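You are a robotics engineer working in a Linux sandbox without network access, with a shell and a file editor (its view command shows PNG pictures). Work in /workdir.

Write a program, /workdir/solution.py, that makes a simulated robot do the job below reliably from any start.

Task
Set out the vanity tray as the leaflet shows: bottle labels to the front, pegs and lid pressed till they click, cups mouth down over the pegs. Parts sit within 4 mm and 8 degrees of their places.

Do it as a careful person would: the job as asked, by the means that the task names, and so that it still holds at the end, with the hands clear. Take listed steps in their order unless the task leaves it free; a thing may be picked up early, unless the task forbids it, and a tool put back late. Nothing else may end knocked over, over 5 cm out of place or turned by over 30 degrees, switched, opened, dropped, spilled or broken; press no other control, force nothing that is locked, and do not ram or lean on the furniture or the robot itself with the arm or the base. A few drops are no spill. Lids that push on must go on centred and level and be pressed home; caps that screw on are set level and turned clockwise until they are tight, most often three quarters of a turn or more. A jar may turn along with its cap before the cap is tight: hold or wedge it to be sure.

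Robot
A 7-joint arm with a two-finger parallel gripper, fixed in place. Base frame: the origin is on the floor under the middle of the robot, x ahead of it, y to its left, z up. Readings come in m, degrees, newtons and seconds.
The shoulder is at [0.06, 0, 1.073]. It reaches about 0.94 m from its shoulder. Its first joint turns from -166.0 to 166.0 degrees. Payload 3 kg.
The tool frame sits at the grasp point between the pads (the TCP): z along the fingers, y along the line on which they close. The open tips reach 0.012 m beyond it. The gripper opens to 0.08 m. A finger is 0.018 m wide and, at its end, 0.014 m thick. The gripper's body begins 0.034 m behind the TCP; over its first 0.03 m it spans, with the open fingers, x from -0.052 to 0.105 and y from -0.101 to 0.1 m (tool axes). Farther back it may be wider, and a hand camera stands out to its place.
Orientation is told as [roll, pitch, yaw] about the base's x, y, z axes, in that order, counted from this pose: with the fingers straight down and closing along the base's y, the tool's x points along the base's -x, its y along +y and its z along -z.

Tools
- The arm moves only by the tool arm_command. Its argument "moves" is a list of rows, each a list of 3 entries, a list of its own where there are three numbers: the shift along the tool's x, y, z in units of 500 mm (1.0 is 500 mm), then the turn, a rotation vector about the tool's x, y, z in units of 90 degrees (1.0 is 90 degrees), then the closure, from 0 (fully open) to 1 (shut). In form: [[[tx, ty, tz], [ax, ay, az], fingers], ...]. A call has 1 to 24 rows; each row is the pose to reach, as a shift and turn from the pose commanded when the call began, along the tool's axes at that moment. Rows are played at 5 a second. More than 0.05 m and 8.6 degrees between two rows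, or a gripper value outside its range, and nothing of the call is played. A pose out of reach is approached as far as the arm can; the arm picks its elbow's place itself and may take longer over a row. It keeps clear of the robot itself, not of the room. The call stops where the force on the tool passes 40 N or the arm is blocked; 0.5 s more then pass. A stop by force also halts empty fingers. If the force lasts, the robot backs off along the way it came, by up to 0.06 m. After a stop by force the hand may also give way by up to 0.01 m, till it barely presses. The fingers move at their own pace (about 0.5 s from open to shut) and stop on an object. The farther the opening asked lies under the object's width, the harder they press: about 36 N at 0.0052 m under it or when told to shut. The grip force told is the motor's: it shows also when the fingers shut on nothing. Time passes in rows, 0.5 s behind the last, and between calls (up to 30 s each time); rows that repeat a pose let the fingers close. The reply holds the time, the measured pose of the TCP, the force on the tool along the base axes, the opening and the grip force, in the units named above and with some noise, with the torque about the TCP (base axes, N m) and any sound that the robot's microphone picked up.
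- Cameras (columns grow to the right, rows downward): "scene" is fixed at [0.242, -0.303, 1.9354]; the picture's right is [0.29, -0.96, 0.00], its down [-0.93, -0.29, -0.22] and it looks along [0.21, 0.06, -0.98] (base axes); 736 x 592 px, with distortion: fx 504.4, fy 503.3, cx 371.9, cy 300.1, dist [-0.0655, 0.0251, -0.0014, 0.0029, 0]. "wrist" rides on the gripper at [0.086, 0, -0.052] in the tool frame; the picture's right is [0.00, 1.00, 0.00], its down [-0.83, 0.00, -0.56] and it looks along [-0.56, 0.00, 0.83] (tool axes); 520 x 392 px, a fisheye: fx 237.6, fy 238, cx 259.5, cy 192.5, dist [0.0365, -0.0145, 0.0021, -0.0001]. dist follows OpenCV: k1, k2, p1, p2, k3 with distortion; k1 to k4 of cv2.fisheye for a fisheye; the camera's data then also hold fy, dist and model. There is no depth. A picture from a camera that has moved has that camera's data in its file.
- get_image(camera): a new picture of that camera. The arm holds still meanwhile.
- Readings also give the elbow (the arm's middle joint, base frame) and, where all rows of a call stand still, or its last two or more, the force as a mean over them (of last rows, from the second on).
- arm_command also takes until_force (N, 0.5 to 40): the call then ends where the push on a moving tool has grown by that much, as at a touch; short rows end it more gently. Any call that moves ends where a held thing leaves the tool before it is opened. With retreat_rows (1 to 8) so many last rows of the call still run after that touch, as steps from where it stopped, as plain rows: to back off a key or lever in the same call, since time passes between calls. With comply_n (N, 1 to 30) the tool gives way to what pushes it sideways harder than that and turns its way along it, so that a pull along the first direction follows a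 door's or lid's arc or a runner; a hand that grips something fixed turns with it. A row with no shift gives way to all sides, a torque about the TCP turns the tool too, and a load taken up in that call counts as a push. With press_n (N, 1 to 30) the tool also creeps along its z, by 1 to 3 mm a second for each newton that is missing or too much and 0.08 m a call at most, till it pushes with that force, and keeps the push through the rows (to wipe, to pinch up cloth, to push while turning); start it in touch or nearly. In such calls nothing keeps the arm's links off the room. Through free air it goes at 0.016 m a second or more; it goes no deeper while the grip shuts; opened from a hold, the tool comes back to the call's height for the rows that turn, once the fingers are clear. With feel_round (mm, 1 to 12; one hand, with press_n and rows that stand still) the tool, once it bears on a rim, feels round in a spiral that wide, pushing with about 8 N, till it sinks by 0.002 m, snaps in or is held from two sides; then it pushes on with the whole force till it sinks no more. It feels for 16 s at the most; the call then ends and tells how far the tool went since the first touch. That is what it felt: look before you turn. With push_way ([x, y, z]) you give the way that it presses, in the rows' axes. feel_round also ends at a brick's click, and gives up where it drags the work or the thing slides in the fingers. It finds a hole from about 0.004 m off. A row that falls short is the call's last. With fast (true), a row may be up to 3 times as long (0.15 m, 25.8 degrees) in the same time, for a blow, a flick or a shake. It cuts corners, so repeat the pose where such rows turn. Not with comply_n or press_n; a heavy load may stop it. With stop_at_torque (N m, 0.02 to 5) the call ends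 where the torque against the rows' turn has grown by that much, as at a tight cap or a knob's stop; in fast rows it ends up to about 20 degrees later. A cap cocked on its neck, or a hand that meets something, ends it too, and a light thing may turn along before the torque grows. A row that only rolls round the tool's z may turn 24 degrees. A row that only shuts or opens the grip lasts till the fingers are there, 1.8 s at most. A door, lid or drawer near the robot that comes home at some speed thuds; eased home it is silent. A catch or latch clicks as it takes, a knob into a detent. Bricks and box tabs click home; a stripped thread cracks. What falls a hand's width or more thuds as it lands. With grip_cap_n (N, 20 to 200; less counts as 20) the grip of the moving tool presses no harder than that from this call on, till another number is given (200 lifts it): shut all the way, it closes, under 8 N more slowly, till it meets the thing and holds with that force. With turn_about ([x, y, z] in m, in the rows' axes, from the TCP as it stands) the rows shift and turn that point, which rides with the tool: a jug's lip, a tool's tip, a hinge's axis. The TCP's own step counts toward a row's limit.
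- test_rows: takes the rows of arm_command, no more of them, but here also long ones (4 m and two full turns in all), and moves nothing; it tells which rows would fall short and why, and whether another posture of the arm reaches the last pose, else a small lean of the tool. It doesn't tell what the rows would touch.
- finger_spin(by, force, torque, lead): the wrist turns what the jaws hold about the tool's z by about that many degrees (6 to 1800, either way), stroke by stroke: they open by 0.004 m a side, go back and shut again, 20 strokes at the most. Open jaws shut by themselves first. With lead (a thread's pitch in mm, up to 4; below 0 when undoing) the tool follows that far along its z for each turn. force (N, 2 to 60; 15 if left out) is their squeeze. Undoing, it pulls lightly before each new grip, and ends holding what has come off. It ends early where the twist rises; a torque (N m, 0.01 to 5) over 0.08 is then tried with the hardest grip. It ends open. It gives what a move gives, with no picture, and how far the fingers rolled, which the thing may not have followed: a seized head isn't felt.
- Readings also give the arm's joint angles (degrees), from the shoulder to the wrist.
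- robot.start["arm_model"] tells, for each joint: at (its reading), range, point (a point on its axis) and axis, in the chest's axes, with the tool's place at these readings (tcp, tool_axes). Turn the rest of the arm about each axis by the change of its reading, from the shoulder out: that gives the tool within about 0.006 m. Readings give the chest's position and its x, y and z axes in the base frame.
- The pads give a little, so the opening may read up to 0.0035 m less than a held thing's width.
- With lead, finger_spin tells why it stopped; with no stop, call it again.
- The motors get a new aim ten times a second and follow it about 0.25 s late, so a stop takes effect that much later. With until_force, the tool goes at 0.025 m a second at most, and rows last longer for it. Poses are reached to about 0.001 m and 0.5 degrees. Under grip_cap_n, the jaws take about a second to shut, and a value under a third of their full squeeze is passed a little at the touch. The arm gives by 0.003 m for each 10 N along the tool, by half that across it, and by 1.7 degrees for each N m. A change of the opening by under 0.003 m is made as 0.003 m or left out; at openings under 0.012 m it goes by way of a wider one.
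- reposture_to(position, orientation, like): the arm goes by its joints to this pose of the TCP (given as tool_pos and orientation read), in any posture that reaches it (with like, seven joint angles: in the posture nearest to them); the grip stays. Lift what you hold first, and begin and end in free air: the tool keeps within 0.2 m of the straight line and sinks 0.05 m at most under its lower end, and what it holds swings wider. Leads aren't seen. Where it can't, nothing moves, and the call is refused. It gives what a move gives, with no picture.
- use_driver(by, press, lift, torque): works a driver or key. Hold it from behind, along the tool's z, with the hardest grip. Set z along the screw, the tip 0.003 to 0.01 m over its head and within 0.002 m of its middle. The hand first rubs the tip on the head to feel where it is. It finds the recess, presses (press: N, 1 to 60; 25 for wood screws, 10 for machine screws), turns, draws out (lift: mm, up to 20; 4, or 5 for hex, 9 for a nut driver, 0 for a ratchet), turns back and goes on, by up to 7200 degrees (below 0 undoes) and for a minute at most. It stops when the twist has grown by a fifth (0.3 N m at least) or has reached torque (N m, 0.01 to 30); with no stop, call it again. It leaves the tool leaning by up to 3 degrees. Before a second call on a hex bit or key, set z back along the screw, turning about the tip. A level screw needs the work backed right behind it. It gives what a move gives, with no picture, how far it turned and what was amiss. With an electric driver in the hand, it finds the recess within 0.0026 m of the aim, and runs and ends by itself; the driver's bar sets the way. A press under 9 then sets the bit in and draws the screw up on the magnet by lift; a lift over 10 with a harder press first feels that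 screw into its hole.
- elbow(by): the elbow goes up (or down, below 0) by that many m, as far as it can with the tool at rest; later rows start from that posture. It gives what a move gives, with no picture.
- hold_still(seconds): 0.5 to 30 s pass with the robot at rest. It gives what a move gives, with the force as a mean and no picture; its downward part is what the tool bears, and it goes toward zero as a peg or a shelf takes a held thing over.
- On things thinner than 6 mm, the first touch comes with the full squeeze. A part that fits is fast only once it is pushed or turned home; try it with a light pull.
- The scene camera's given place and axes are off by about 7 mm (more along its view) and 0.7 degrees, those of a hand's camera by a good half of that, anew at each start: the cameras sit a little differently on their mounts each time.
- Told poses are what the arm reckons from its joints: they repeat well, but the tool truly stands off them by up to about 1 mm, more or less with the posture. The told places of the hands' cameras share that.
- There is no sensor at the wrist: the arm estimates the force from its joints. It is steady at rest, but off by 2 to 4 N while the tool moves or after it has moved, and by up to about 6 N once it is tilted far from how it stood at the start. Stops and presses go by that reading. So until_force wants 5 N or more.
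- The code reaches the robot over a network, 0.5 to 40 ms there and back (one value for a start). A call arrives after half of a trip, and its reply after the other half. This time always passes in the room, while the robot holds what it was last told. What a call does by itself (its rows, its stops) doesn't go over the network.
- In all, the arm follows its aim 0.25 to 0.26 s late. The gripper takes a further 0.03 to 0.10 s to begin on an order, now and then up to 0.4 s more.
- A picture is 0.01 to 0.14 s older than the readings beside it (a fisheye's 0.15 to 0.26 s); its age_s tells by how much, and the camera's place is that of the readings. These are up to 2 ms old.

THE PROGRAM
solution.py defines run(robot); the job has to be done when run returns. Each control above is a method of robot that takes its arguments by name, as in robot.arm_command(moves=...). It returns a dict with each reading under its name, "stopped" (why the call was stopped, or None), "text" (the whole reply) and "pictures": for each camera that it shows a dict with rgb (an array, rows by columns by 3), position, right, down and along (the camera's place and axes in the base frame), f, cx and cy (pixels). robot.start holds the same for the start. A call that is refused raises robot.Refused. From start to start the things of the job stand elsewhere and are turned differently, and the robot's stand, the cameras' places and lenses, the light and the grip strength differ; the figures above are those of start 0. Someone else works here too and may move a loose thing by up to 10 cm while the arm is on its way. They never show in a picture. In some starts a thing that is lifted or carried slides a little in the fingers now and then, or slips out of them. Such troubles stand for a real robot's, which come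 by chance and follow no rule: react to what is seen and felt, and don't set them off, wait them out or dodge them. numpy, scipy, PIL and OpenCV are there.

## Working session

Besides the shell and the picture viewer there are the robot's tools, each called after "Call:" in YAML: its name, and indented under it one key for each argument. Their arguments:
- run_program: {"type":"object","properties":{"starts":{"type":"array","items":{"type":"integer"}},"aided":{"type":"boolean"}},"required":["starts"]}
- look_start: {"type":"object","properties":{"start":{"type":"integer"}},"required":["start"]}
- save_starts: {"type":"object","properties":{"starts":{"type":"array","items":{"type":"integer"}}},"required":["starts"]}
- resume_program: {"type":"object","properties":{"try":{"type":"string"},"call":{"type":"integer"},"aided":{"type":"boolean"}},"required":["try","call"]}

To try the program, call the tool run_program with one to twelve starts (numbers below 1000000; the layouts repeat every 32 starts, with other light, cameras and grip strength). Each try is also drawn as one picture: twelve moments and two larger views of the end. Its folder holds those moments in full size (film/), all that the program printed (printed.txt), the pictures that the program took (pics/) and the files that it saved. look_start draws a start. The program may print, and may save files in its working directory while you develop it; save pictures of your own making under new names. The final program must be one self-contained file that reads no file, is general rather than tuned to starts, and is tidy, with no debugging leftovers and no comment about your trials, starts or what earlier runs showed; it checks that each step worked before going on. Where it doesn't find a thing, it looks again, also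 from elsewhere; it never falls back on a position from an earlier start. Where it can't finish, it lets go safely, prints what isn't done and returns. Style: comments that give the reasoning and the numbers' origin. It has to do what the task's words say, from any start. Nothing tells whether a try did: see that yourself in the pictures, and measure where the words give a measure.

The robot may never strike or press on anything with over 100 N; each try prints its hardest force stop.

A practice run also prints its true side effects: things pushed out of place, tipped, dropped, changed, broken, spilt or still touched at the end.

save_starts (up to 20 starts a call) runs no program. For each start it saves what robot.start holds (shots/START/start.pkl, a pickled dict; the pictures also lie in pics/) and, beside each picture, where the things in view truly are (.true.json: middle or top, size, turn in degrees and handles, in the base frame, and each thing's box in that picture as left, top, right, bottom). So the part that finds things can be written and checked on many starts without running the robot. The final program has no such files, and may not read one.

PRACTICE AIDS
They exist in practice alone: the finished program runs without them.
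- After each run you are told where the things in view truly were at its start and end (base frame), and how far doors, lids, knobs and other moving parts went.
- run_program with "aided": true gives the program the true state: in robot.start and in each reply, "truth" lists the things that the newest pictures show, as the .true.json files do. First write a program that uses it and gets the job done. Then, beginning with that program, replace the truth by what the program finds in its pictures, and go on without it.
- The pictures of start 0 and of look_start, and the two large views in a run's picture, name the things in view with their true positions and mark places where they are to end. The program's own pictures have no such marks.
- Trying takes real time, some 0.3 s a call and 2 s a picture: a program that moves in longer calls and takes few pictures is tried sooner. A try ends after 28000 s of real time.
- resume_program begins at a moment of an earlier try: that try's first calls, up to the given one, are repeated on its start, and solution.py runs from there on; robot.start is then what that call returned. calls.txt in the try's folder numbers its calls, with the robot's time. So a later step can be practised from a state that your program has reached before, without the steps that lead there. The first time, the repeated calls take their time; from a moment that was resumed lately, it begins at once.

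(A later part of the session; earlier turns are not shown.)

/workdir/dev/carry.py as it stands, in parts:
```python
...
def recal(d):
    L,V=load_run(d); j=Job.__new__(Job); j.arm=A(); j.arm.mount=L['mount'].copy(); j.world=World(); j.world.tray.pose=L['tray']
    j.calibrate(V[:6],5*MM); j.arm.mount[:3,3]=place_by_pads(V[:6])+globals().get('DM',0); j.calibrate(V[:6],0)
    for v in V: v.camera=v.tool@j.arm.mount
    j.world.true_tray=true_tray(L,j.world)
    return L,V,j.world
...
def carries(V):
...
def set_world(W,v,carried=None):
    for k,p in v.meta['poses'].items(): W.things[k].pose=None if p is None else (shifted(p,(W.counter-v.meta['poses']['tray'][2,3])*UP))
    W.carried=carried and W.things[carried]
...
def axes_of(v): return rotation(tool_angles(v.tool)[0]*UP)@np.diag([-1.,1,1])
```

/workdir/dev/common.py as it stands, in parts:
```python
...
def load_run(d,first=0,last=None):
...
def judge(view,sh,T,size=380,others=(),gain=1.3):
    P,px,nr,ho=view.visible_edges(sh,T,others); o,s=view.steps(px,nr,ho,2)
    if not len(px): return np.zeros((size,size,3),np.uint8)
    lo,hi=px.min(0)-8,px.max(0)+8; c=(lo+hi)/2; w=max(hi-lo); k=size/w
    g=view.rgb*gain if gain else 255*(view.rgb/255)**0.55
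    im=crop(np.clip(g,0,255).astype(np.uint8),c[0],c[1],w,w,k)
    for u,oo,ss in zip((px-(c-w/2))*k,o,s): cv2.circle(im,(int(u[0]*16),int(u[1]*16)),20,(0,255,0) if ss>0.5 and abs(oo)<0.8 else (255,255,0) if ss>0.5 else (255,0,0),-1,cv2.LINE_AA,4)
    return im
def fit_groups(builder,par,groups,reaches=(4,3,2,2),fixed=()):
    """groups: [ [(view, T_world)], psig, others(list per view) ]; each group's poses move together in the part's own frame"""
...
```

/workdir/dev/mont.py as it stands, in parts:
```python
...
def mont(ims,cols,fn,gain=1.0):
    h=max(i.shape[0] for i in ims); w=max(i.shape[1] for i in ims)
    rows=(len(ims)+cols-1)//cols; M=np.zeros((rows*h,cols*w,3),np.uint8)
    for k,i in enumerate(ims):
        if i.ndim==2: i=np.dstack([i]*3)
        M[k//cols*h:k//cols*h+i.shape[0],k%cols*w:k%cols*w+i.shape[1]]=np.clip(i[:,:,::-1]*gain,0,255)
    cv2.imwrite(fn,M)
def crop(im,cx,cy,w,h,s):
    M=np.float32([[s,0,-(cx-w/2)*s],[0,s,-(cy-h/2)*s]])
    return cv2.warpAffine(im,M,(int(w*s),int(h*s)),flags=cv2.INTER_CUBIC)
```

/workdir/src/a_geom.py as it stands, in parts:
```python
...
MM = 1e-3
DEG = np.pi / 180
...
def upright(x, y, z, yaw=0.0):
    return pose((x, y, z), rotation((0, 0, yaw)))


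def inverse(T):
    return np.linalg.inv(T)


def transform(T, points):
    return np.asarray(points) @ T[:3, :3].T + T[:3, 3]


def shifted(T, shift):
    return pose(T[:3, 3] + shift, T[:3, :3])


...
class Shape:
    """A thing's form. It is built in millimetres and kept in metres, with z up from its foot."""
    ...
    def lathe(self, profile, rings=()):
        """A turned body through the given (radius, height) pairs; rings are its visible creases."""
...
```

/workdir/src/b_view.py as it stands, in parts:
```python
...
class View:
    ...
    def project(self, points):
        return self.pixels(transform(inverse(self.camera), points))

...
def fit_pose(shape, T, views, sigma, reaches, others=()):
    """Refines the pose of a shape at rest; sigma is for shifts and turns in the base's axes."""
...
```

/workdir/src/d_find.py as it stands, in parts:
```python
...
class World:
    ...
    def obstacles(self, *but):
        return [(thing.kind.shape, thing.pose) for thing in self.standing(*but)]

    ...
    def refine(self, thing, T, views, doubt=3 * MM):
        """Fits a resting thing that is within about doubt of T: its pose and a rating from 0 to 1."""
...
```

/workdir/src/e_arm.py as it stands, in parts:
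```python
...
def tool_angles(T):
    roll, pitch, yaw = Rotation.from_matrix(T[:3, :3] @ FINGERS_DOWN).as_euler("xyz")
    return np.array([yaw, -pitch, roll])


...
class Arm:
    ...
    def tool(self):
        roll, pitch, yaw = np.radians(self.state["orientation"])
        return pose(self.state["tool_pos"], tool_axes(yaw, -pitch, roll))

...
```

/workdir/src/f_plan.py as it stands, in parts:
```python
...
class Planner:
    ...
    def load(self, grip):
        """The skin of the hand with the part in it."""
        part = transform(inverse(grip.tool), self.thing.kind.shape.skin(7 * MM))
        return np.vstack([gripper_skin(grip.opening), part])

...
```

```bash
cd /workdir && cat dev/t21.py; cat dev/t22.py | head -40; python3 - <<'E'
import pickle
L=pickle.load(open('runs/022_start33/log.pkl','rb'))
seen=set()
for n,kw,o in L['calls']:
    s=o.get('stopped')
    if s:
        k=s[17:45]
        if k not in seen: seen.add(k); print(repr(s)); print('   ',o['text'][:900]); print(list(o.keys()))
E
```

```text
exec(open('/workdir/dev/common.py').read()); exec(open('/workdir/dev/carry.py').read())
np.set_printoptions(precision=1,suppress=True,linewidth=220)
note=lambda *a:None
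import collections; R=collections.defaultdict(list)
SW=float(os.environ.get('SW',0.5)); SZ=float(os.environ.get('SZ',0.6))
def seen_at(load,st): return stepped(st)@np.diag([1,1+st[6],1,1])@load.as_seen()
def fit_held(load,views,sig,reaches,W):
    b=np.ptp(transform(load.pose,load.thing.kind.shape.corners())[:,1])
    f=fit_edges(load.thing.kind.shape,lambda st:[(v,v.camera,v.tool@seen_at(load,st)) for v in views],[*(np.array(sig)*np.repeat([MM,DEG],3)),(4*SW if load.thing.kind.dent else SW)*MM/b],reaches,W.obstacles())
    load.pose=stepped(f.step)@load.pose; return f
for d in sys.argv[1:]:
    L,V,W=recal(d); seen=set()
    for c in carries(V):
        th=W.things[c['name']]; kind=th.kind; cl=c['closed']; g=c['gauge']
        if kind is SIGN or th.name in seen: continue
        set_world(W,cl); host=W.things[th.seat[0]]
        if np.linalg.norm(transform(g[1].tool@g[1].meta['held'],np.zeros(3))[:2]-W.seats(th)[0].pose[:2,3])>0.008: continue
        seen.add(th.name)
        T,_=W.refine(th,th.pose,c['hover']); grip=min(grips_of(kind),key=lambda gr:np.abs(gr.tool@cl.meta['held']-np.eye(4)).sum())
        miss=inverse(cl.tool)@T@grip.tool
        load=Load(th,grip,stepped([miss[0,3],0,miss[2,3],0,miss[0,2],0])@inverse(grip.tool),cl.meta['width'],None,None); W.carried=th
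        poses=[load.pose]
        f0=fit_held(load,[cl],[1,.7,SZ,.3,.3,.2],(4,3,2,2),W); poses.append(load.pose)
        set_world(W,g[0],th.name)
        f=fit_held(load,g,[.7,.3,SZ,.3,.4,.3],(3,2,2),W); poses.append(load.pose)
        for v in g: v.own.append((kind.shape,v.tool@load.pose))
        Ht,ft=fit_pose(TRAY.shape,W.tray.pose,g,[2*MM,2*MM,SZ*MM,0,0,.3*DEG],(5,3,2,2),W.obstacles(W.tray)); W.put(W.tray,Ht); H=Ht; r=ft.support
        if host is not W.tray:
            s=min(W.seats(host),key=lambda s:gap(s.pose,host.pose)[1]).pose
            H,fh=fit_pose(host.kind.shape,s,g,[.7*MM,.7*MM,.3*MM,0,0,.6*DEG],(3,2,2),W.obstacles(host)); r=fh.support
        ax=axes_of(g[1]); at=np.array(th.seat[1:])*MM
        eh=terr(host,H,g[1],W,at)
        es=[(terr(th,g[1].tool@p,g[1],W,np.zeros(3))-eh)@ax for p in poses]
        R[th.name if kind in (KIT,COMB) else kind].append((th.name,[e[0] for e in es],es[2][1],es[2][2],(eh@ax)[0],f.support,r))
for k,rows in R.items():
    if np.isnan([r[2] for r in rows]).all(): continue
    sel=(lambda a:np.array(a)) if len(rows)<9 else (lambda a:np.array([np.nanmean(a),np.nanstd(a)]))
    print(rows[0][0].ljust(13),'x hover/closed/gauge',*[sel([r[1][i] for r in rows]) for i in range(3)],'y',sel([r[2] for r in rows]),'host',sel([r[4] for r in rows]), 's%.2f h%.2f'%(min(r[5] for r in rows),min(r[6] for r in rows)))
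allr=[r for rows in R.values() for r in rows]
print('rms x',np.round(np.sqrt(np.nanmean(np.array([r[1] for r in allr])**2,0)),2).tolist(),'y %.2f'%np.sqrt(np.nanmean(np.array([r[2] for r in allr])**2)))
# where does the in-hand bias come from? closed view fitted with x and z both free, against the hover estimate
exec(open('/workdir/dev/common.py').read()); exec(open('/workdir/dev/carry.py').read())
np.set_printoptions(precision=1,suppress=True)
note=lambda *a:None
import collections; R=collections.defaultdict(list)
for d in sys.argv[1:]:
    L,V,W=recal(d); seen=set(); print(d,'counter',round(W.counter*1000,1),'mount',W and (inverse(V[0].tool)@V[0].camera)[:3,3]*1000)
    for c in carries(V):
        th=W.things[c['name']]; kind=th.kind; cl=c['closed']
        if kind is SIGN or th.name in seen: continue
        seen.add(th.name); set_world(W,cl); ax=axes_of(cl)
        T0,_=W.refine(th,th.pose,c['hover'])
        Th,fh=fit_pose(kind.shape,T0,c['hover'],[2*MM,2*MM,2*MM,0,0,DEG],(3,2,2),W.obstacles(th))
        # centre between the pads
        if kind is not DISH: T0c=shifted(T0,-ax[:,1]*((T0[:3,3]-cl.tool[:3,3])@ax[:,1]))
        else: T0c=T0
        Tc,fc=fit_pose(kind.shape,T0c,[cl],[2*MM,2*MM,2*MM,0,0,DEG],(5,3,2,2),W.obstacles(th))
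        e0=terr(th,T0,c['hover'][-1])@ax; eh=terr(th,Th,c['hover'][-1])@ax; ec=terr(th,Tc,cl)@ax
        R[kind].append((th.name,e0[0],eh[0],(Th[2,3]-T0[2,3])*1000,ec[0],(Tc[2,3]-T0[2,3])*1000,fc.support))
for k,rows in R.items():
    a=np.array([r[1:] for r in rows]); print(rows[0][0].ljust(14),len(a),'hover x | free x, dz | closed x, dz, s',np.nanmean(a,0),'sd',np.nanstd(a,0))
"stopped in row 11: the force on the tool changed by as much as was asked; the commanded pose now lies on the row's line, as far along as the tool got"
    clock: 94.0
tool_pos: [0.6559, 0.3177, 0.8033]
orientation: [0.1, -7.9, 105.5]
ft_force: [-2.3, -0.3, -0.2]
moment: [0.01, -0.19, -0.05]
width: 0.0151
gripper_force: 26.7
joint angles: [18.2, 42.9, 9.6, 98.0, 2.0, 38.2, -81.9]
elbow: [0.3171, 0.0991, 1.2489]
joints allow a turn about the tool's z of: [230.0, -150.0]
chest position: [0.0001, 0.0001, 1.073]
chest axes: [[1.0, 0.0, 0.0], [0.0, 1.0, 0.0], [0.0, 0.0, 1.0]]
stopped in row 11: the force on the tool changed by as much as was asked; the commanded pose now lies on the row's line, as far along as the tool got
['stopped', 'text', 'clock', 'tool_pos', 'orientation', 'ft_force', 'moment', 'width', 'gripper_force', 'joint angles', 'elbow', "joints allow a turn about the tool's z of", 'chest position', 'chest axes', 'stopped in row 11']
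"stopped in row 2: the force on the tool changed by as much as was asked; the commanded pose now lies on the row's line, as far along as the tool got"
    clock: 95.0
tool_pos: [0.656, 0.3175, 0.8033]
orientation: [0.1, -7.9, 105.4]
ft_force: [-3.4, -0.2, 0.8]
moment: [-0.07, -0.25, -0.18]
width: 0.0151
gripper_force: 27.1
joint angles: [18.1, 42.9, 9.7, 98.0, 2.0, 38.3, -81.8]
elbow: [0.3171, 0.0991, 1.2489]
joints allow a turn about the tool's z of: [230.0, -160.0]
chest position: [0.0001, 0.0001, 1.073]
chest axes: [[1.0, 0.0, 0.0], [0.0, 1.0, 0.0], [0.0, 0.0, 1.0]]
stopped in row 2: the force on the tool changed by as much as was asked; the commanded pose now lies on the row's line, as far along as the tool got
['stopped', 'text', 'clock', 'tool_pos', 'orientation', 'ft_force', 'moment', 'width', 'gripper_force', 'joint angles', 'elbow', "joints allow a turn about the tool's z of", 'chest position', 'chest axes', 'stopped in row 2']
'stopped in row 2: the held thing left the tool; the commanded pose is now the measured one'
    clock: 566.2
tool_pos: [0.8228, 0.1506, 0.8027]
orientation: [-0.2, -0.4, -0.1]
ft_force: [-1.4, 1.6, 1.3]
mean force: [-1.48, 1.34, 1.4]
moment: [-0.19, -0.21, 0.19]
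width: 0.0554
gripper_force: 1.4
joint angles: [20.7, 64.4, -16.3, 58.6, 16.8, 58.8, 4.8]
elbow: [0.3671, 0.091, 1.1379]
joints allow a turn about the tool's z of: [120.0, -230.0]
chest position: [0.0001, 0.0001, 1.073]
chest axes: [[1.0, 0.0, 0.0], [0.0, 1.0, 0.0], [0.0, 0.0, 1.0]]
stopped in row 2: the held thing left the tool; the commanded pose is now the measured one
['stopped', 'text', 'clock', 'tool_pos', 'orientation', 'ft_force', 'mean force', 'moment', 'width', 'gripper_force', 'joint angles', 'elbow', "joints allow a turn about the tool's z of", 'chest position', 'chest axes', 'stopped in row 2']
```

```bash
cd /workdir && cat > tmp/a.py <<'E'
exec(open('/workdir/dev/common.py').read()); exec(open('/workdir/dev/carry.py').read())
ims=[]
for d in ['runs/022_start33','runs/022_start8','runs/021_start5']:
    L,V=load_run(d)
    cs=[c for c in carries(V) if c['name']=='lid']
    c=cs[0]
    for v,T in [(c['hover'][-1],c['closed'].meta['poses']['lid']),(c['closed'],c['closed'].tool@c['closed'].meta['held']),(c['gauge'][1],c['gauge'][1].tool@c['gauge'][1].meta['held'])]:
        px=v.project(transform(T,[[0,0,0.012]]))[0][0]; w=v.focal[0]*0.064/np.linalg.norm(v.eye-T[:3,3])
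        g=255*(v.rgb/255)**0.7
        ims.append(crop(np.clip(g*1.15,0,255).astype(np.uint8),px[0],px[1],w,w,400/w)[:398,:398])
cv2.imwrite('tmp/o.png',np.vstack([np.hstack(ims[i:i+3]) for i in (0,3,6)])[:,:,::-1])
E
python3 tmp/a.py; cat dev/mont.py
```

```text
import numpy as np, cv2
def mont(ims,cols,fn,gain=1.0):
    h=max(i.shape[0] for i in ims); w=max(i.shape[1] for i in ims)
    rows=(len(ims)+cols-1)//cols; M=np.zeros((rows*h,cols*w,3),np.uint8)
    for k,i in enumerate(ims):
        if i.ndim==2: i=np.dstack([i]*3)
        M[k//cols*h:k//cols*h+i.shape[0],k%cols*w:k%cols*w+i.shape[1]]=np.clip(i[:,:,::-1]*gain,0,255)
    cv2.imwrite(fn,M)
def crop(im,cx,cy,w,h,s):
    M=np.float32([[s,0,-(cx-w/2)*s],[0,s,-(cy-h/2)*s]])
    return cv2.warpAffine(im,M,(int(w*s),int(h*s)),flags=cv2.INTER_CUBIC)
```

View /workdir/tmp/o.png

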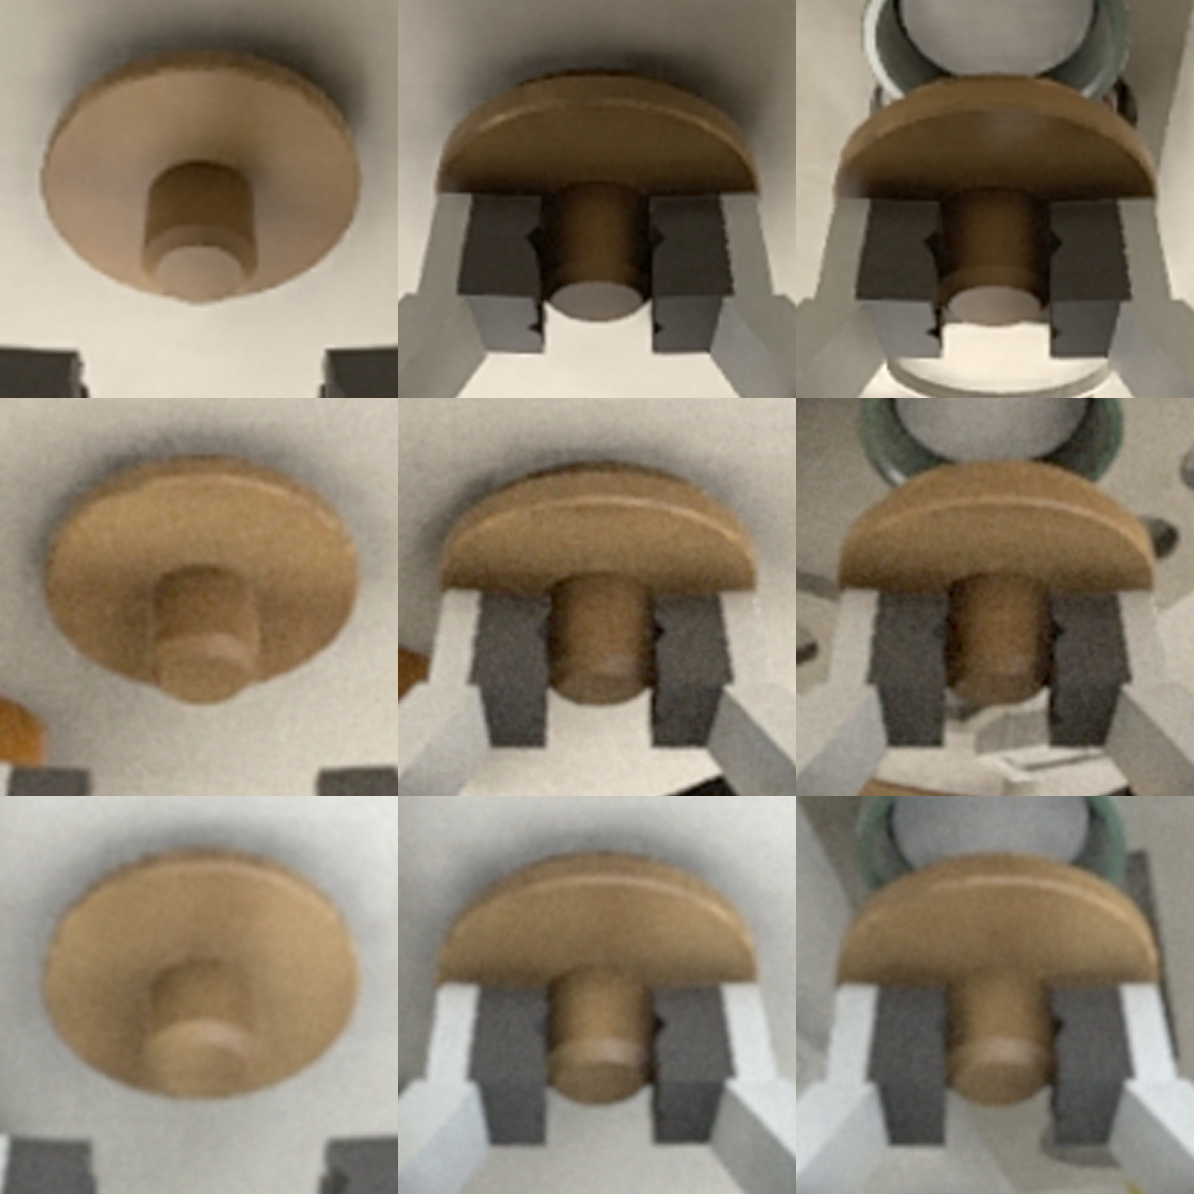

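```bash
cd /workdir && cat > tmp/a.py <<'E'
exec(open('/workdir/dev/common.py').read()); exec(open('/workdir/dev/carry.py').read())
note=lambda *a:None
def lid(r,z1,r2,z2,rk,z3,rt,z4,zk):
    s=Shape().lathe([(20.5,0),(20.5,6),(23.8,6),(23.8,11),(22.5,11.01),(22.5,12),(rk,12),(rk,z3),(rt,z4)][:4]+[(rk,11),(rk,z3),(rt,z4)],[(r,z1),(r2,z2),(rk,z3),(rt,z4),(rk+.1,zk)])
    return s
par=dict(r=23.8,z1=6.5,r2=23.6,z2=11.5,rk=8,z3=23,rt=6,z4=25.5,zk=12)
G=[];names=[];ims=[]
for d in ['runs/022_start33','runs/022_start8','runs/021_start5','runs/021_start4','runs/022_start36','runs/021_start1','runs/022_start6','runs/021_start32']:
    L,V,W=recal(d)
    cs=[c for c in carries(V) if c['name']=='lid']
    if not cs: continue
    c=cs[0]; cl=c['closed']; set_world(W,cl); th=W.things['lid']; oth=W.obstacles(th)
    T,_=W.refine(th,th.pose,c['hover'])
    T=upright(*T[:2,3],W.counter,tool_angles(cl.tool)[0])
    ax=axes_of(cl); Tc=shifted(T,-ax[:,1]*((T[:3,3]-cl.tool[:3,3])@ax[:,1]))
    Tc2,f=fit_pose(th.kind.shape,Tc,[cl],[2*MM,2*MM,.01*MM,0,0,0],(9,7,5,3,2),oth)
    print(d,round(W.counter*1000,1),'pre',(Tc2[:3,3]-Tc[:3,3])@ax*1000,round(f.support,2))
    held=inverse(cl.tool)@Tc2
    G+=[([(v,T,oth) for v in c['hover']],(2,2,.01,0,0,0)),([(cl,Tc2,oth)],(2,2,.01,0,0,0)),([(v,v.tool@held,oth) for v in c['gauge']],(2,2,.01,0,0,0))]
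    names.append((d,(Tc2[:3,3]-Tc[:3,3])@T[:3,:3]*1000))
par,D=fit_groups(lid,par,G,(5,4,3,2,2))
for k,(d,pre) in enumerate(names): print(d,'x hover',round(D[3*k][0,3]*1000,1),'closed',round(pre[0]+D[3*k+1][0,3]*1000,1),'gauge',round(pre[0]+D[3*k+2][0,3]*1000,1))
sh=lid(**par)
for k in (0,1,2):
    for j in range(3):
        v,T,o=G[3*k+j][0][-1]; ims.append(judge(v,sh,T@D[3*k+j],380,o,gain=0))
mont(ims,3,'tmp/o.png')
E
python3 tmp/a.py | cut -c1-200
```

```text
runs/022_start33 739.5 pre [-1.9228 -0.1051  0.    ] 0.6
runs/022_start8 739.6 pre [-0.2129  0.0131 -0.    ] 0.73
runs/021_start5 739.5 pre [-0.2842 -0.0308 -0.    ] 0.65
runs/021_start4 739.2 pre [-1.8975  1.0131  0.    ] 0.39
runs/022_start36 739.2 pre [-1.1584  0.9679  0.    ] 0.27
runs/021_start1 739.6 pre [-1.8422 -0.5825  0.0001] 0.46
runs/022_start6 739.7 pre [-0.5469 -0.121  -0.    ] 0.78
runs/021_start32 738.6 pre [-0.1547 -0.0326 -0.    ] 0.68
   r=24.1(0.1) z1=7.1(0.2) r2=23.5(0.0) z2=11.7(0.2) rk=7.9(0.1) z3=24.7(0.1) rt=5.9(0.1) z4=26.7(0.1) zk=11.6(0.2) support 0.69 [[-0.0, 0.0, -0.0], [0.7, 0.0, -0.0], [0.6, 0.0, 0.0], [0.3, 0.1, 0.0],
runs/022_start33 x hover -0.0 closed 2.6 gauge 2.6
runs/022_start8 x hover 0.3 closed -0.6 gauge 1.1
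runs/021_start5 x hover 0.1 closed 1.3 gauge 1.3
runs/021_start4 x hover 0.3 closed 2.2 gauge 2.1
runs/022_start36 x hover 0.3 closed 0.8 gauge 1.7
runs/021_start1 x hover -0.2 closed 1.6 gauge 1.5
runs/022_start6 x hover 0.3 closed 1.2 gauge 1.2
runs/021_start32 x hover -0.2 closed 1.0 gauge 1.1
```

View /workdir/tmp/o.png

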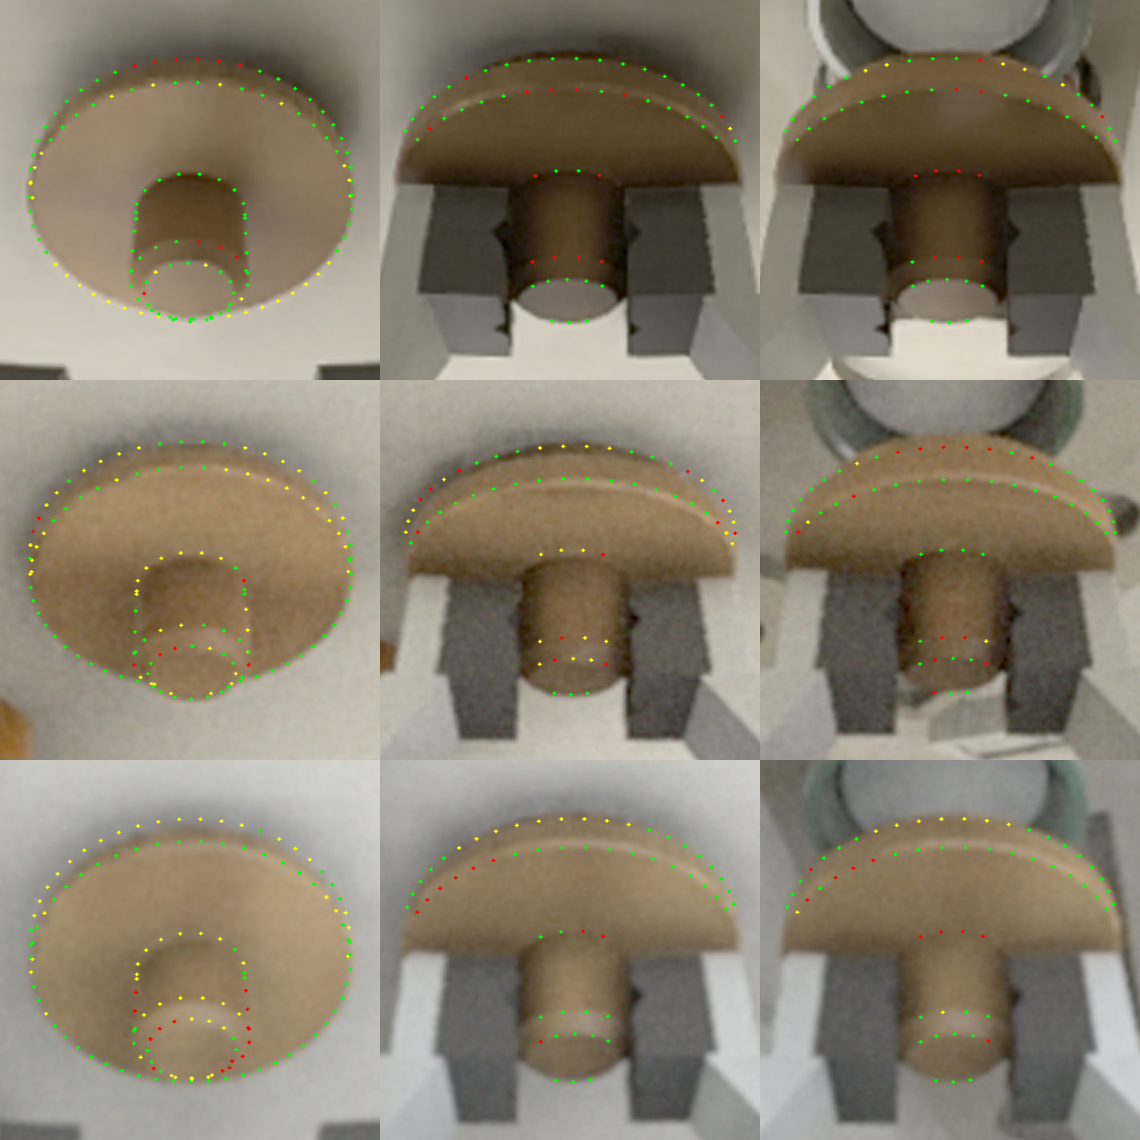

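```bash
cd /workdir && cat > tmp/a.py <<'E'
exec(open('/workdir/dev/common.py').read()); exec(open('/workdir/dev/carry.py').read())
note=lambda *a:None
def lid(r,z1,r2,z2,rk,z3,rt,z4):
    return Shape().lathe([(20.5,0),(20.5,3),(23,3),(23,z2-.3),(rk,z2-.3),(rk,z3),(rt,z4)],[(r,z1),(r2,z2),(rk,z3),(rt,z4)])
D0=[]
for d in ['runs/022_start33','runs/022_start8','runs/021_start5','runs/021_start4','runs/022_start36','runs/021_start1','runs/022_start6','runs/021_start32']:
    L,V,W=recal(d)
    c=[c for c in carries(V) if c['name']=='lid'][0]; cl=c['closed']; set_world(W,cl); th=W.things['lid']; oth=W.obstacles(th)
    T,_=W.refine(th,th.pose,c['hover']); T=upright(*T[:2,3],W.counter,tool_angles(cl.tool)[0])
    ax=axes_of(cl); Tc=shifted(T,-ax[:,1]*((T[:3,3]-cl.tool[:3,3])@ax[:,1]))
    D0.append((c,T,Tc,oth)); print(d,'tilt',round(tool_angles(cl.tool)[1]/DEG))
for dz in (0,-1.5,-3):
    par=dict(r=23.8,z1=6.5+dz,r2=23.6,z2=11.5+dz,rk=8,z3=23.5+dz,rt=6,z4=25.5+dz)
    G=[]
    for c,T,Tc,oth in D0:
        cl=c['closed']; held=inverse(cl.tool)@Tc
        G.append(([(v,T,oth) for v in c['hover']]+[(cl,Tc,oth)]+[(v,v.tool@held,oth) for v in c['gauge']],(2,.5,.7,0,0,0)))
    par,D=fit_groups(lid,par,G,(7,5,4,3,2,2))
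    if dz==-1.5:
        sh=lid(**par); ims=[]
        for k in (0,1,2):
            for j in (-4,-3,-1):
                v,T,o=G[k][0][j]; ims.append(judge(v,sh,T@D[k],330,o,gain=0))
        mont(ims,3,'tmp/o.png')
E
python3 tmp/a.py | cut -c1-330
```

```text
runs/022_start33 tilt 0
runs/022_start8 tilt 8
runs/021_start5 tilt 0
runs/021_start4 tilt 0
runs/022_start36 tilt 0
runs/021_start1 tilt 0
runs/022_start6 tilt -8
runs/021_start32 tilt 0
   r=24.2(0.0) z1=9.5(0.3) r2=23.7(0.0) z2=12.2(0.3) rk=8.0(0.1) z3=25.7(0.3) rt=5.8(0.1) z4=27.7(0.2) support 0.63 [[0.5, -0.0, 0.2], [-0.1, 0.0, -0.7], [-0.7, -0.0, 0.3], [-0.6, -0.0, 1.1], [-0.0, 0.0, -0.0], [-0.0, 0.1, -0.2], [-0.2, -0.0, 0.1], [-0.8, -0.1, 0.2]]
   r=24.4(0.0) z1=9.4(0.3) r2=23.7(0.0) z2=11.7(0.3) rk=8.1(0.1) z3=25.4(0.3) rt=8.1(0.1) z4=25.4(0.3) support 0.60 [[0.8, -0.1, -1.5], [-0.3, -0.0, -0.0], [-0.9, -0.0, 1.0], [-0.8, 0.1, 1.7], [-0.2, 0.1, 0.7], [0.5, 0.1, -1.2], [-0.1, 0.0, 0.3], [-0.7, -0.2, 0.5]]
   r=24.8(0.1) z1=4.5(0.3) r2=24.3(0.0) z2=7.8(0.3) rk=8.1(0.1) z3=19.6(0.3) rt=6.1(0.1) z4=21.6(0.3) support 0.46 [[1.8, -0.0, 0.8], [1.4, 0.1, -0.8], [1.5, -0.1, -1.6], [0.1, 0.3, 1.5], [1.2, 0.2, 0.4], [1.5, 0.1, -0.2], [0.6, -0.1, 0.8], [1.5, -0.1, -1.0]]
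```

View /workdir/tmp/o.png

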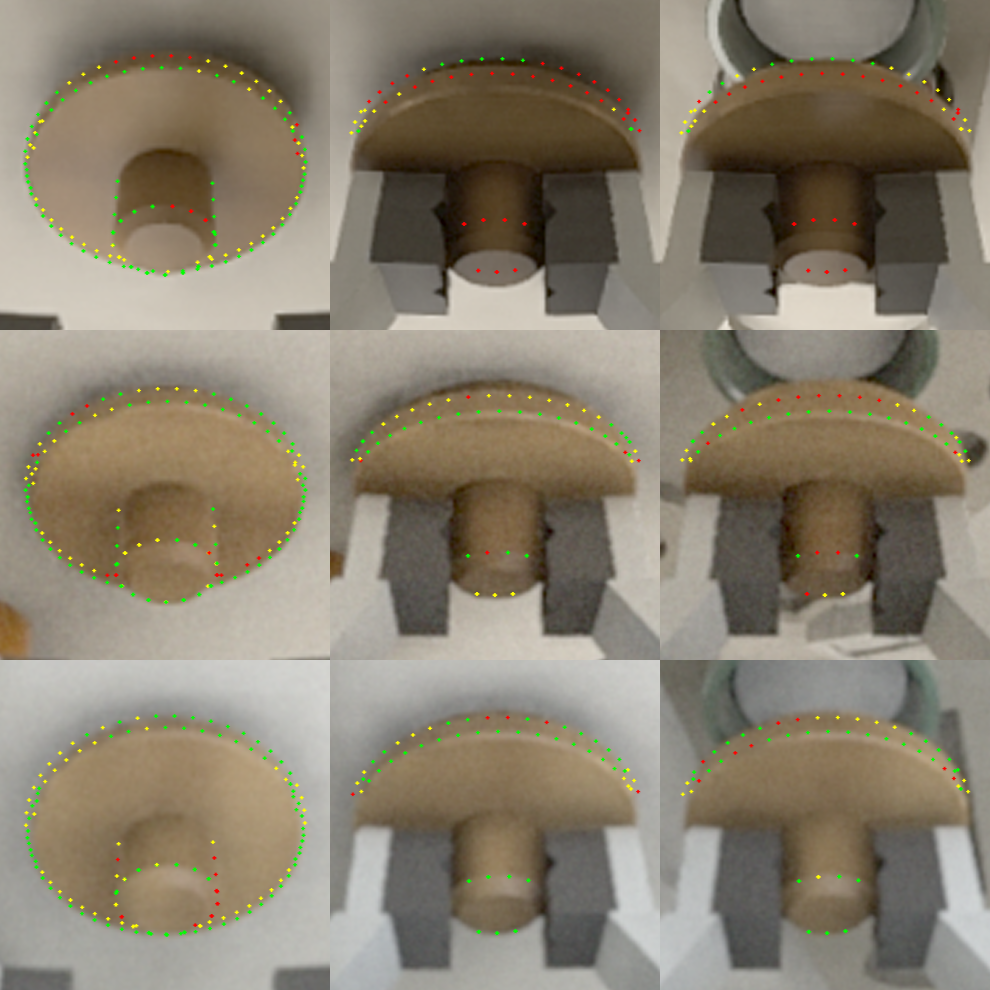

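```bash
cd /workdir && cat > tmp/a.py <<'E'
exec(open('/workdir/dev/common.py').read()); exec(open('/workdir/dev/carry.py').read())
note=lambda *a:None
np.set_printoptions(precision=1)
def lid(r,z1,r2,z2,rk,z3,rt,z4):
    return Shape().lathe([(20.5,0),(20.5,6),(23.8,6),(23.8,11),(23,11.9),(rk,11.9),(rk,z3),(rt,z4)],[(r,z1),(r2,z2),(rk,z3),(rt,z4)])
par=dict(r=23.8,z1=6.2,r2=23,z2=12,rk=8,z3=24,rt=6,z4=26); sh=lid(**par)
G=[];ims=[]
def multi(T,views,oth,ax):
    return max((fit_pose(sh,shifted(T,ax[:,0]*dx*MM),views,[1.5*MM,1.5*MM,.3*MM,0,0,0],(3,2,2,2),oth) for dx in np.arange(-4,4.1,1)),key=lambda f:f[1].support)
for d in ['runs/022_start33','runs/022_start8','runs/021_start5','runs/021_start4','runs/022_start36','runs/021_start1','runs/022_start6','runs/021_start32']:
    L,V,W=recal(d)
    c=[c for c in carries(V) if c['name']=='lid'][0]; cl=c['closed']; set_world(W,cl); th=W.things['lid']; oth=W.obstacles(th)
    T,_=W.refine(th,th.pose,c['hover']); T=upright(*T[:2,3],W.counter,tool_angles(cl.tool)[0])
    ax=axes_of(cl); Tc=shifted(T,-ax[:,1]*((T[:3,3]-cl.tool[:3,3])@ax[:,1]))
    out=[]
    for v in c['hover'][-2:]:
        Th,fh=multi(T,[v],oth,ax); out.append('%.1f(%.2f)'%((Th[:3,3]-T[:3,3])@ax[:,0]*1000,fh.support))
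    Tk,fc=multi(Tc,[cl],oth,ax); out.append('closed %.1f(%.2f)'%((Tk[:3,3]-T[:3,3])@ax[:,0]*1000,fc.support))
    g=c['gauge'][1]; Tg0=g.tool@inverse(cl.tool)@Tc; Tg,fg=multi(Tg0,[g],oth,axes_of(g)); out.append('gauge %.1f(%.2f)'%((Tg[:3,3]-Tg0[:3,3])@axes_of(g)[:,0]*1000,fg.support))
    print(d,*out,'tips z %.1f'%(transform(cl.tool,[0,0,0.012])[2]*1000-740))
    G+=[([(c['hover'][-1],Th,oth)],(1,1,.01,0,0,0)),([(cl,Tk,oth)],(1,1,.01,0,0,0)),([(g,Tg,oth)],(1,1,.01,0,0,0))]
for k in (0,1,2):
    for j in range(3):
        v,T,o=G[3*k+j][0][-1]; ims.append(judge(v,sh,T,330,o,gain=0))
mont(ims,3,'tmp/o.png')
par,D=fit_groups(lid,par,G,(2,2,2),fixed=('z2',))
E
python3 tmp/a.py | cut -c1-190
```

```text
runs/022_start33 -0.9(0.80) -0.3(0.60) closed -1.8(0.42) gauge -1.7(0.48) tips z 12.6
runs/022_start8 -0.2(0.67) -1.4(0.49) closed -1.6(0.58) gauge -0.1(0.48) tips z 13.4
runs/021_start5 0.3(0.62) -1.2(0.55) closed -0.7(0.52) gauge -0.7(0.51) tips z 13.8
runs/021_start4 -0.0(0.61) -1.0(0.58) closed -1.5(0.47) gauge -1.6(0.49) tips z 12.7
runs/022_start36 -0.3(0.59) -0.6(0.62) closed -1.1(0.49) gauge -2.0(0.49) tips z 12.4
runs/021_start1 -0.2(0.78) -0.4(0.55) closed -0.8(0.53) gauge -1.0(0.49) tips z 12.5
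runs/022_start6 -0.5(0.67) -0.9(0.58) closed -1.4(0.52) gauge -1.5(0.65) tips z 14.0
runs/021_start32 -0.3(0.61) -0.6(0.55) closed -0.2(0.53) gauge -0.4(0.48) tips z 13.3
   r=23.8(0.1) z1=7.4(0.1) r2=23.2(0.0) rk=7.9(0.1) z3=25.0(0.1) rt=5.9(0.1) z4=27.0(0.1) support 0.73 [[-1.0, 0.1, -0.0], [0.2, -0.1, 0.0], [0.2, -0.1, 0.0], [-0.9, -0.2, -0.0], [-1.3, 0.0,
```

View /workdir/tmp/o.png

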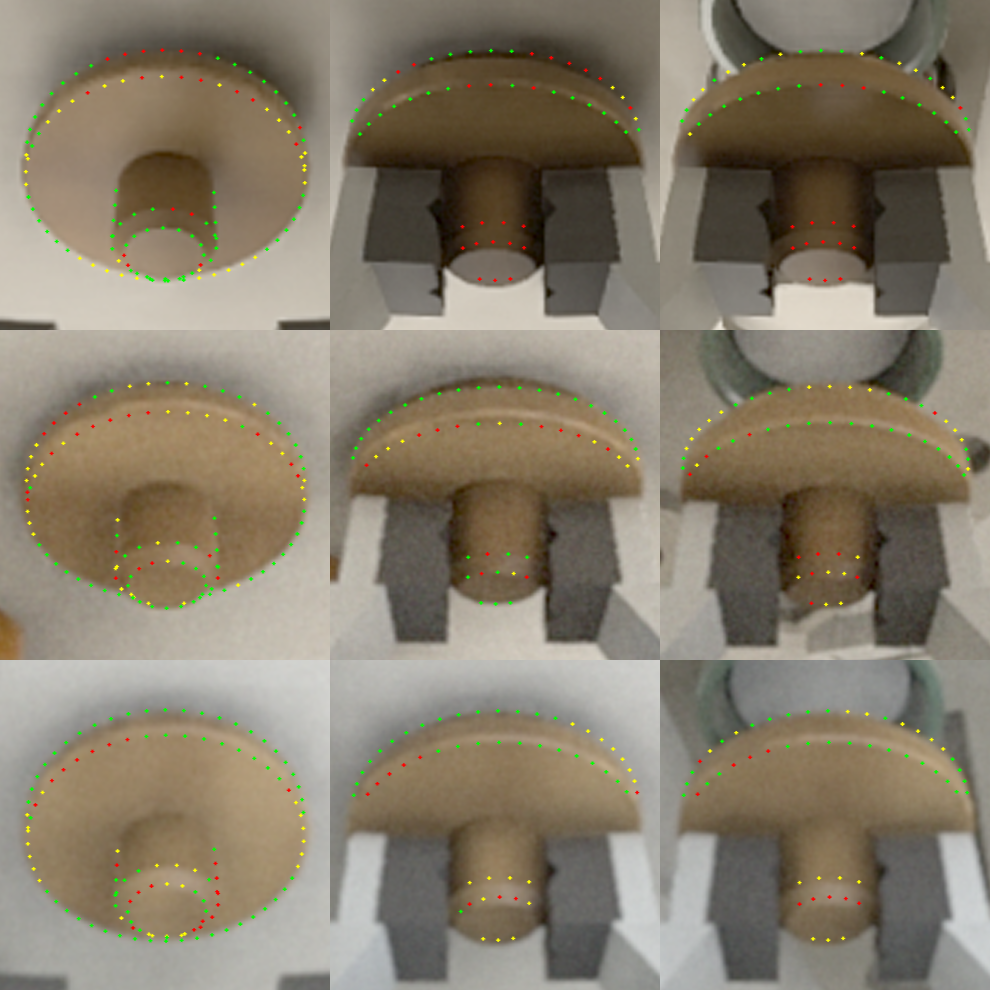

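```bash
cd /workdir && cat > tmp/a.py <<'E'
exec(open('/workdir/dev/common.py').read()); exec(open('/workdir/dev/carry.py').read())
note=lambda *a:None
np.set_printoptions(precision=1)
SH={'lid':Shape().lathe([(20.5,0),(20.5,6),(23.8,6),(23.8,10.8),(7.9,10.8),(7.9,24),(5.9,26)],[(23.8,6.4),(23.6,10.7),(7.9,24),(5.9,26)]),
'right peg':Shape().lathe([(4.8,0),(4.8,6),(7.8,6),(7.8,58.6),(5,61.8)],[(7.6,6.2),(7.8,58.6),(5,61.8)])}
ims=[]
def multi(T,views,oth,ax):
    return max((fit_pose(sh,shifted(T,ax[:,0]*dx*MM),views,[1.5*MM,1.5*MM,.3*MM,0,0,0],(3,2,2,2),oth) for dx in np.arange(-4,4.1,2)),key=lambda f:f[1].support)
R=[recal(d)+(d,) for d in ['runs/022_start33','runs/022_start8','runs/021_start5','runs/021_start4','runs/022_start36','runs/021_start1','runs/022_start6','runs/021_start32']]
for name,sh in SH.items():
  for L,V,W,d in R:
    c=[c for c in carries(V) if c['name']==name][0]; cl=c['closed']; set_world(W,cl); th=W.things[name]; oth=W.obstacles(th)
    T,_=W.refine(th,th.pose,c['hover']); T=upright(*T[:2,3],W.counter+(0.014 if 'peg' in name else 0),tool_angles(cl.tool)[0])
    ax=axes_of(cl); Tc=shifted(T,-ax[:,1]*((T[:3,3]-cl.tool[:3,3])@ax[:,1]))
    out=[]
    for v in c['hover'][-2:]:
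        Th,fh=multi(T,[v],oth,ax); out.append('%.1f(%.2f)'%((Th[:3,3]-T[:3,3])@ax[:,0]*1000,fh.support))
    Tk,fc=multi(Tc,[cl],oth,ax); out.append('closed %.1f(%.2f)'%((Tk[:3,3]-T[:3,3])@ax[:,0]*1000,fc.support))
    g=c['gauge'][1]; Tg0=g.tool@inverse(cl.tool)@Tc; Tg,fg=multi(Tg0,[g],oth,axes_of(g)); out.append('gauge %.1f(%.2f)'%((Tg[:3,3]-Tg0[:3,3])@axes_of(g)[:,0]*1000,fg.support))
    print(name,d,*out,'tilt',round(tool_angles(cl.tool)[1]/DEG))
    if d in('runs/022_start33','runs/022_start8'): ims+=[judge(v,sh,TT,300,oth,gain=0) for v,TT in((c['hover'][-1],Th),(cl,Tk),(g,Tg))]
mont(ims,3,'tmp/o.png')
E
python3 tmp/a.py | cut -c1-190
```

```text
(no output)
```

View /workdir/tmp/o.png

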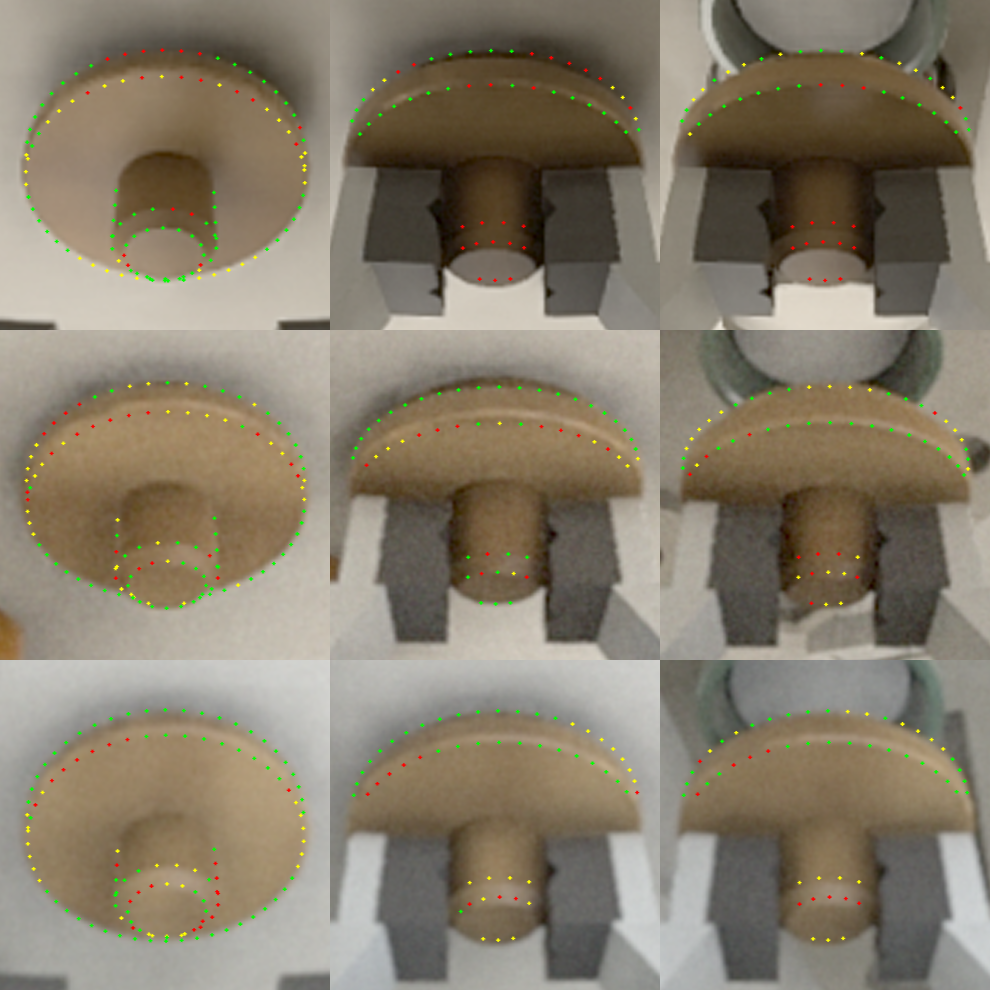

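```bash
cd /workdir && python3 - <<'E'
s=open('tmp/a.py').read()
s=s.replace("R=[recal(d)+(d,) for d in [","R=[d for d in [").replace("for name,sh in SH.items():\n  for L,V,W,d in R:\n","for d in R:\n  L=V=W=None; L,V,W=recal(d)\n  for name,sh in SH.items():\n")
open('tmp/a.py','w').write(s)
E
python3 tmp/a.py | sort | cut -c1-190
```

```text
lid runs/021_start1 -0.6(0.70) -0.3(0.80) closed -2.7(0.55) gauge -2.5(0.59) tilt 0
lid runs/021_start32 0.4(0.80) -0.5(0.75) closed -0.6(0.59) gauge -0.7(0.55) tilt 0
lid runs/021_start4 0.7(0.71) -1.0(0.66) closed -1.7(0.52) gauge -1.8(0.63) tilt 0
lid runs/021_start5 0.8(0.75) -1.2(0.62) closed -0.8(0.63) gauge -0.7(0.55) tilt 0
lid runs/022_start33 -1.2(0.80) -0.3(0.80) closed -3.7(0.45) gauge -3.6(0.47) tilt 0
lid runs/022_start36 0.1(0.72) -0.9(0.64) closed -1.1(0.46) gauge -2.6(0.53) tilt 0
lid runs/022_start6 0.6(0.80) -0.8(0.68) closed -1.9(0.53) gauge -1.7(0.84) tilt -8
lid runs/022_start8 0.6(0.74) -1.7(0.58) closed -1.5(0.53) gauge -2.2(0.54) tilt 8
right peg runs/021_start1 0.0(0.99) 0.2(0.76) closed -0.4(0.74) gauge -0.9(0.78) tilt 0
right peg runs/021_start32 -0.3(0.96) 0.2(0.76) closed -0.8(0.80) gauge -0.7(0.84) tilt -9
right peg runs/021_start4 0.7(0.97) 0.1(0.78) closed -1.0(0.82) gauge -0.5(0.80) tilt 0
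right peg runs/021_start5 0.9(0.64) 4.1(0.65) closed 1.7(0.58) gauge -1.2(0.71) tilt 32
right peg runs/022_start33 -1.6(0.91) -0.1(0.76) closed -2.1(0.77) gauge -1.4(0.82) tilt -1
right peg runs/022_start36 1.6(0.93) 1.1(0.74) closed 0.0(0.63) gauge 0.2(0.80) tilt 0
right peg runs/022_start6 -1.7(0.84) -1.9(0.91) closed -2.0(0.90) gauge -2.0(0.88) tilt -24
right peg runs/022_start8 -0.4(0.82) 0.8(0.64) closed 0.5(0.58) gauge 0.8(0.76) tilt -1
```

```bash
cd /workdir && grep -h -A9 "^lid seat" runs/02[12]_*/notes.txt | grep -E "lowered|pressed|after" | cut -c1-100 | head -30; grep -l "jar lid" shots/*/pics/*.true.json | head -3; python3 - <<'E'
import json,glob
for f in glob.glob('/workdir/shots/*/pics/*.true.json'):
    t=json.load(open(f)); t=t['things'] if isinstance(t,dict) else t
    for x in t:
        if 'jar' in x['name'] or 'peg' in x['name']: print(f[15:30],x)
E
```

```text
  lowered [ 0.3 -0.1] [-0.8 -0.7  0.5] of 6.0 [-1.7, -0.6, 5.7] 192
  pressed True [-0.7 -0.6  2.4] [-2.5, -1.6, 4.8]
  after 0.51 rival 0.35 [ 0.2  0.8 -0.1] 0.0
  lowered [-0.1  0.1] [-0.3 -0.5  0.4] of 6.0 [-0.6, 0.1, 0.2] 174
  pressed True [-1.2 -0.5  3. ] [-0.2, -0.3, 0.2]
  after 0.53 rival 0.30 [ 0.7 -0.5 -0.1] 0.0
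  lowered [ 0.2 -0.3] [-0.  -0.4  0.8] of 6.0 [-0.7, 2.5, 6.3] 160
  pressed True [-1.5 -0.3  2.3] [0.0, 1.4, 1.0]
  after 0.55 rival 0.29 [ 1.2 -0.6 -0.2] 0.0
  lowered [0.2 0.2] [-0.3 -0.   0.8] of 6.0 [0.1, -4.4, 5.7] 234
  after 0.52 rival 0.32 [ 0.6 -0.4 -0. ] 0.0
  lowered [ 0.3 -0.2] [-1.2 -0.2 -2.9] of 6.0 [-3.6, 0.5, 1.0] 516
  pressed False [-2.  -1.2 -2. ] [-1.5, -0.3, 2.1]
  lowered [ 0.3 -0.1] [-0.5 -0.4  0.9] of 6.0 [-1.0, 1.1, 1.0] 350
  after 0.43 rival 0.22 [-0.   0.4 -0.3] 0.0
  lowered [-0.2 -0. ] [-0.  -0.1  0.7] of 6.0 [-1.9, 1.4, 2.2] 572
  after 0.43 rival 0.28 [-0.1  0.8 -0.1] 0.0
  lowered [ 0.1 -0.1] [-0.9 -0.  -0.2] of 6.0 [0.5, 0.6, 1.3] 570
  pressed True [-1.5 -0.1  1.5] [-1.5, -0.2, 2.6]
  after 0.55 rival 0.33 [ 1.2  0.1 -0.5] 0.0
```

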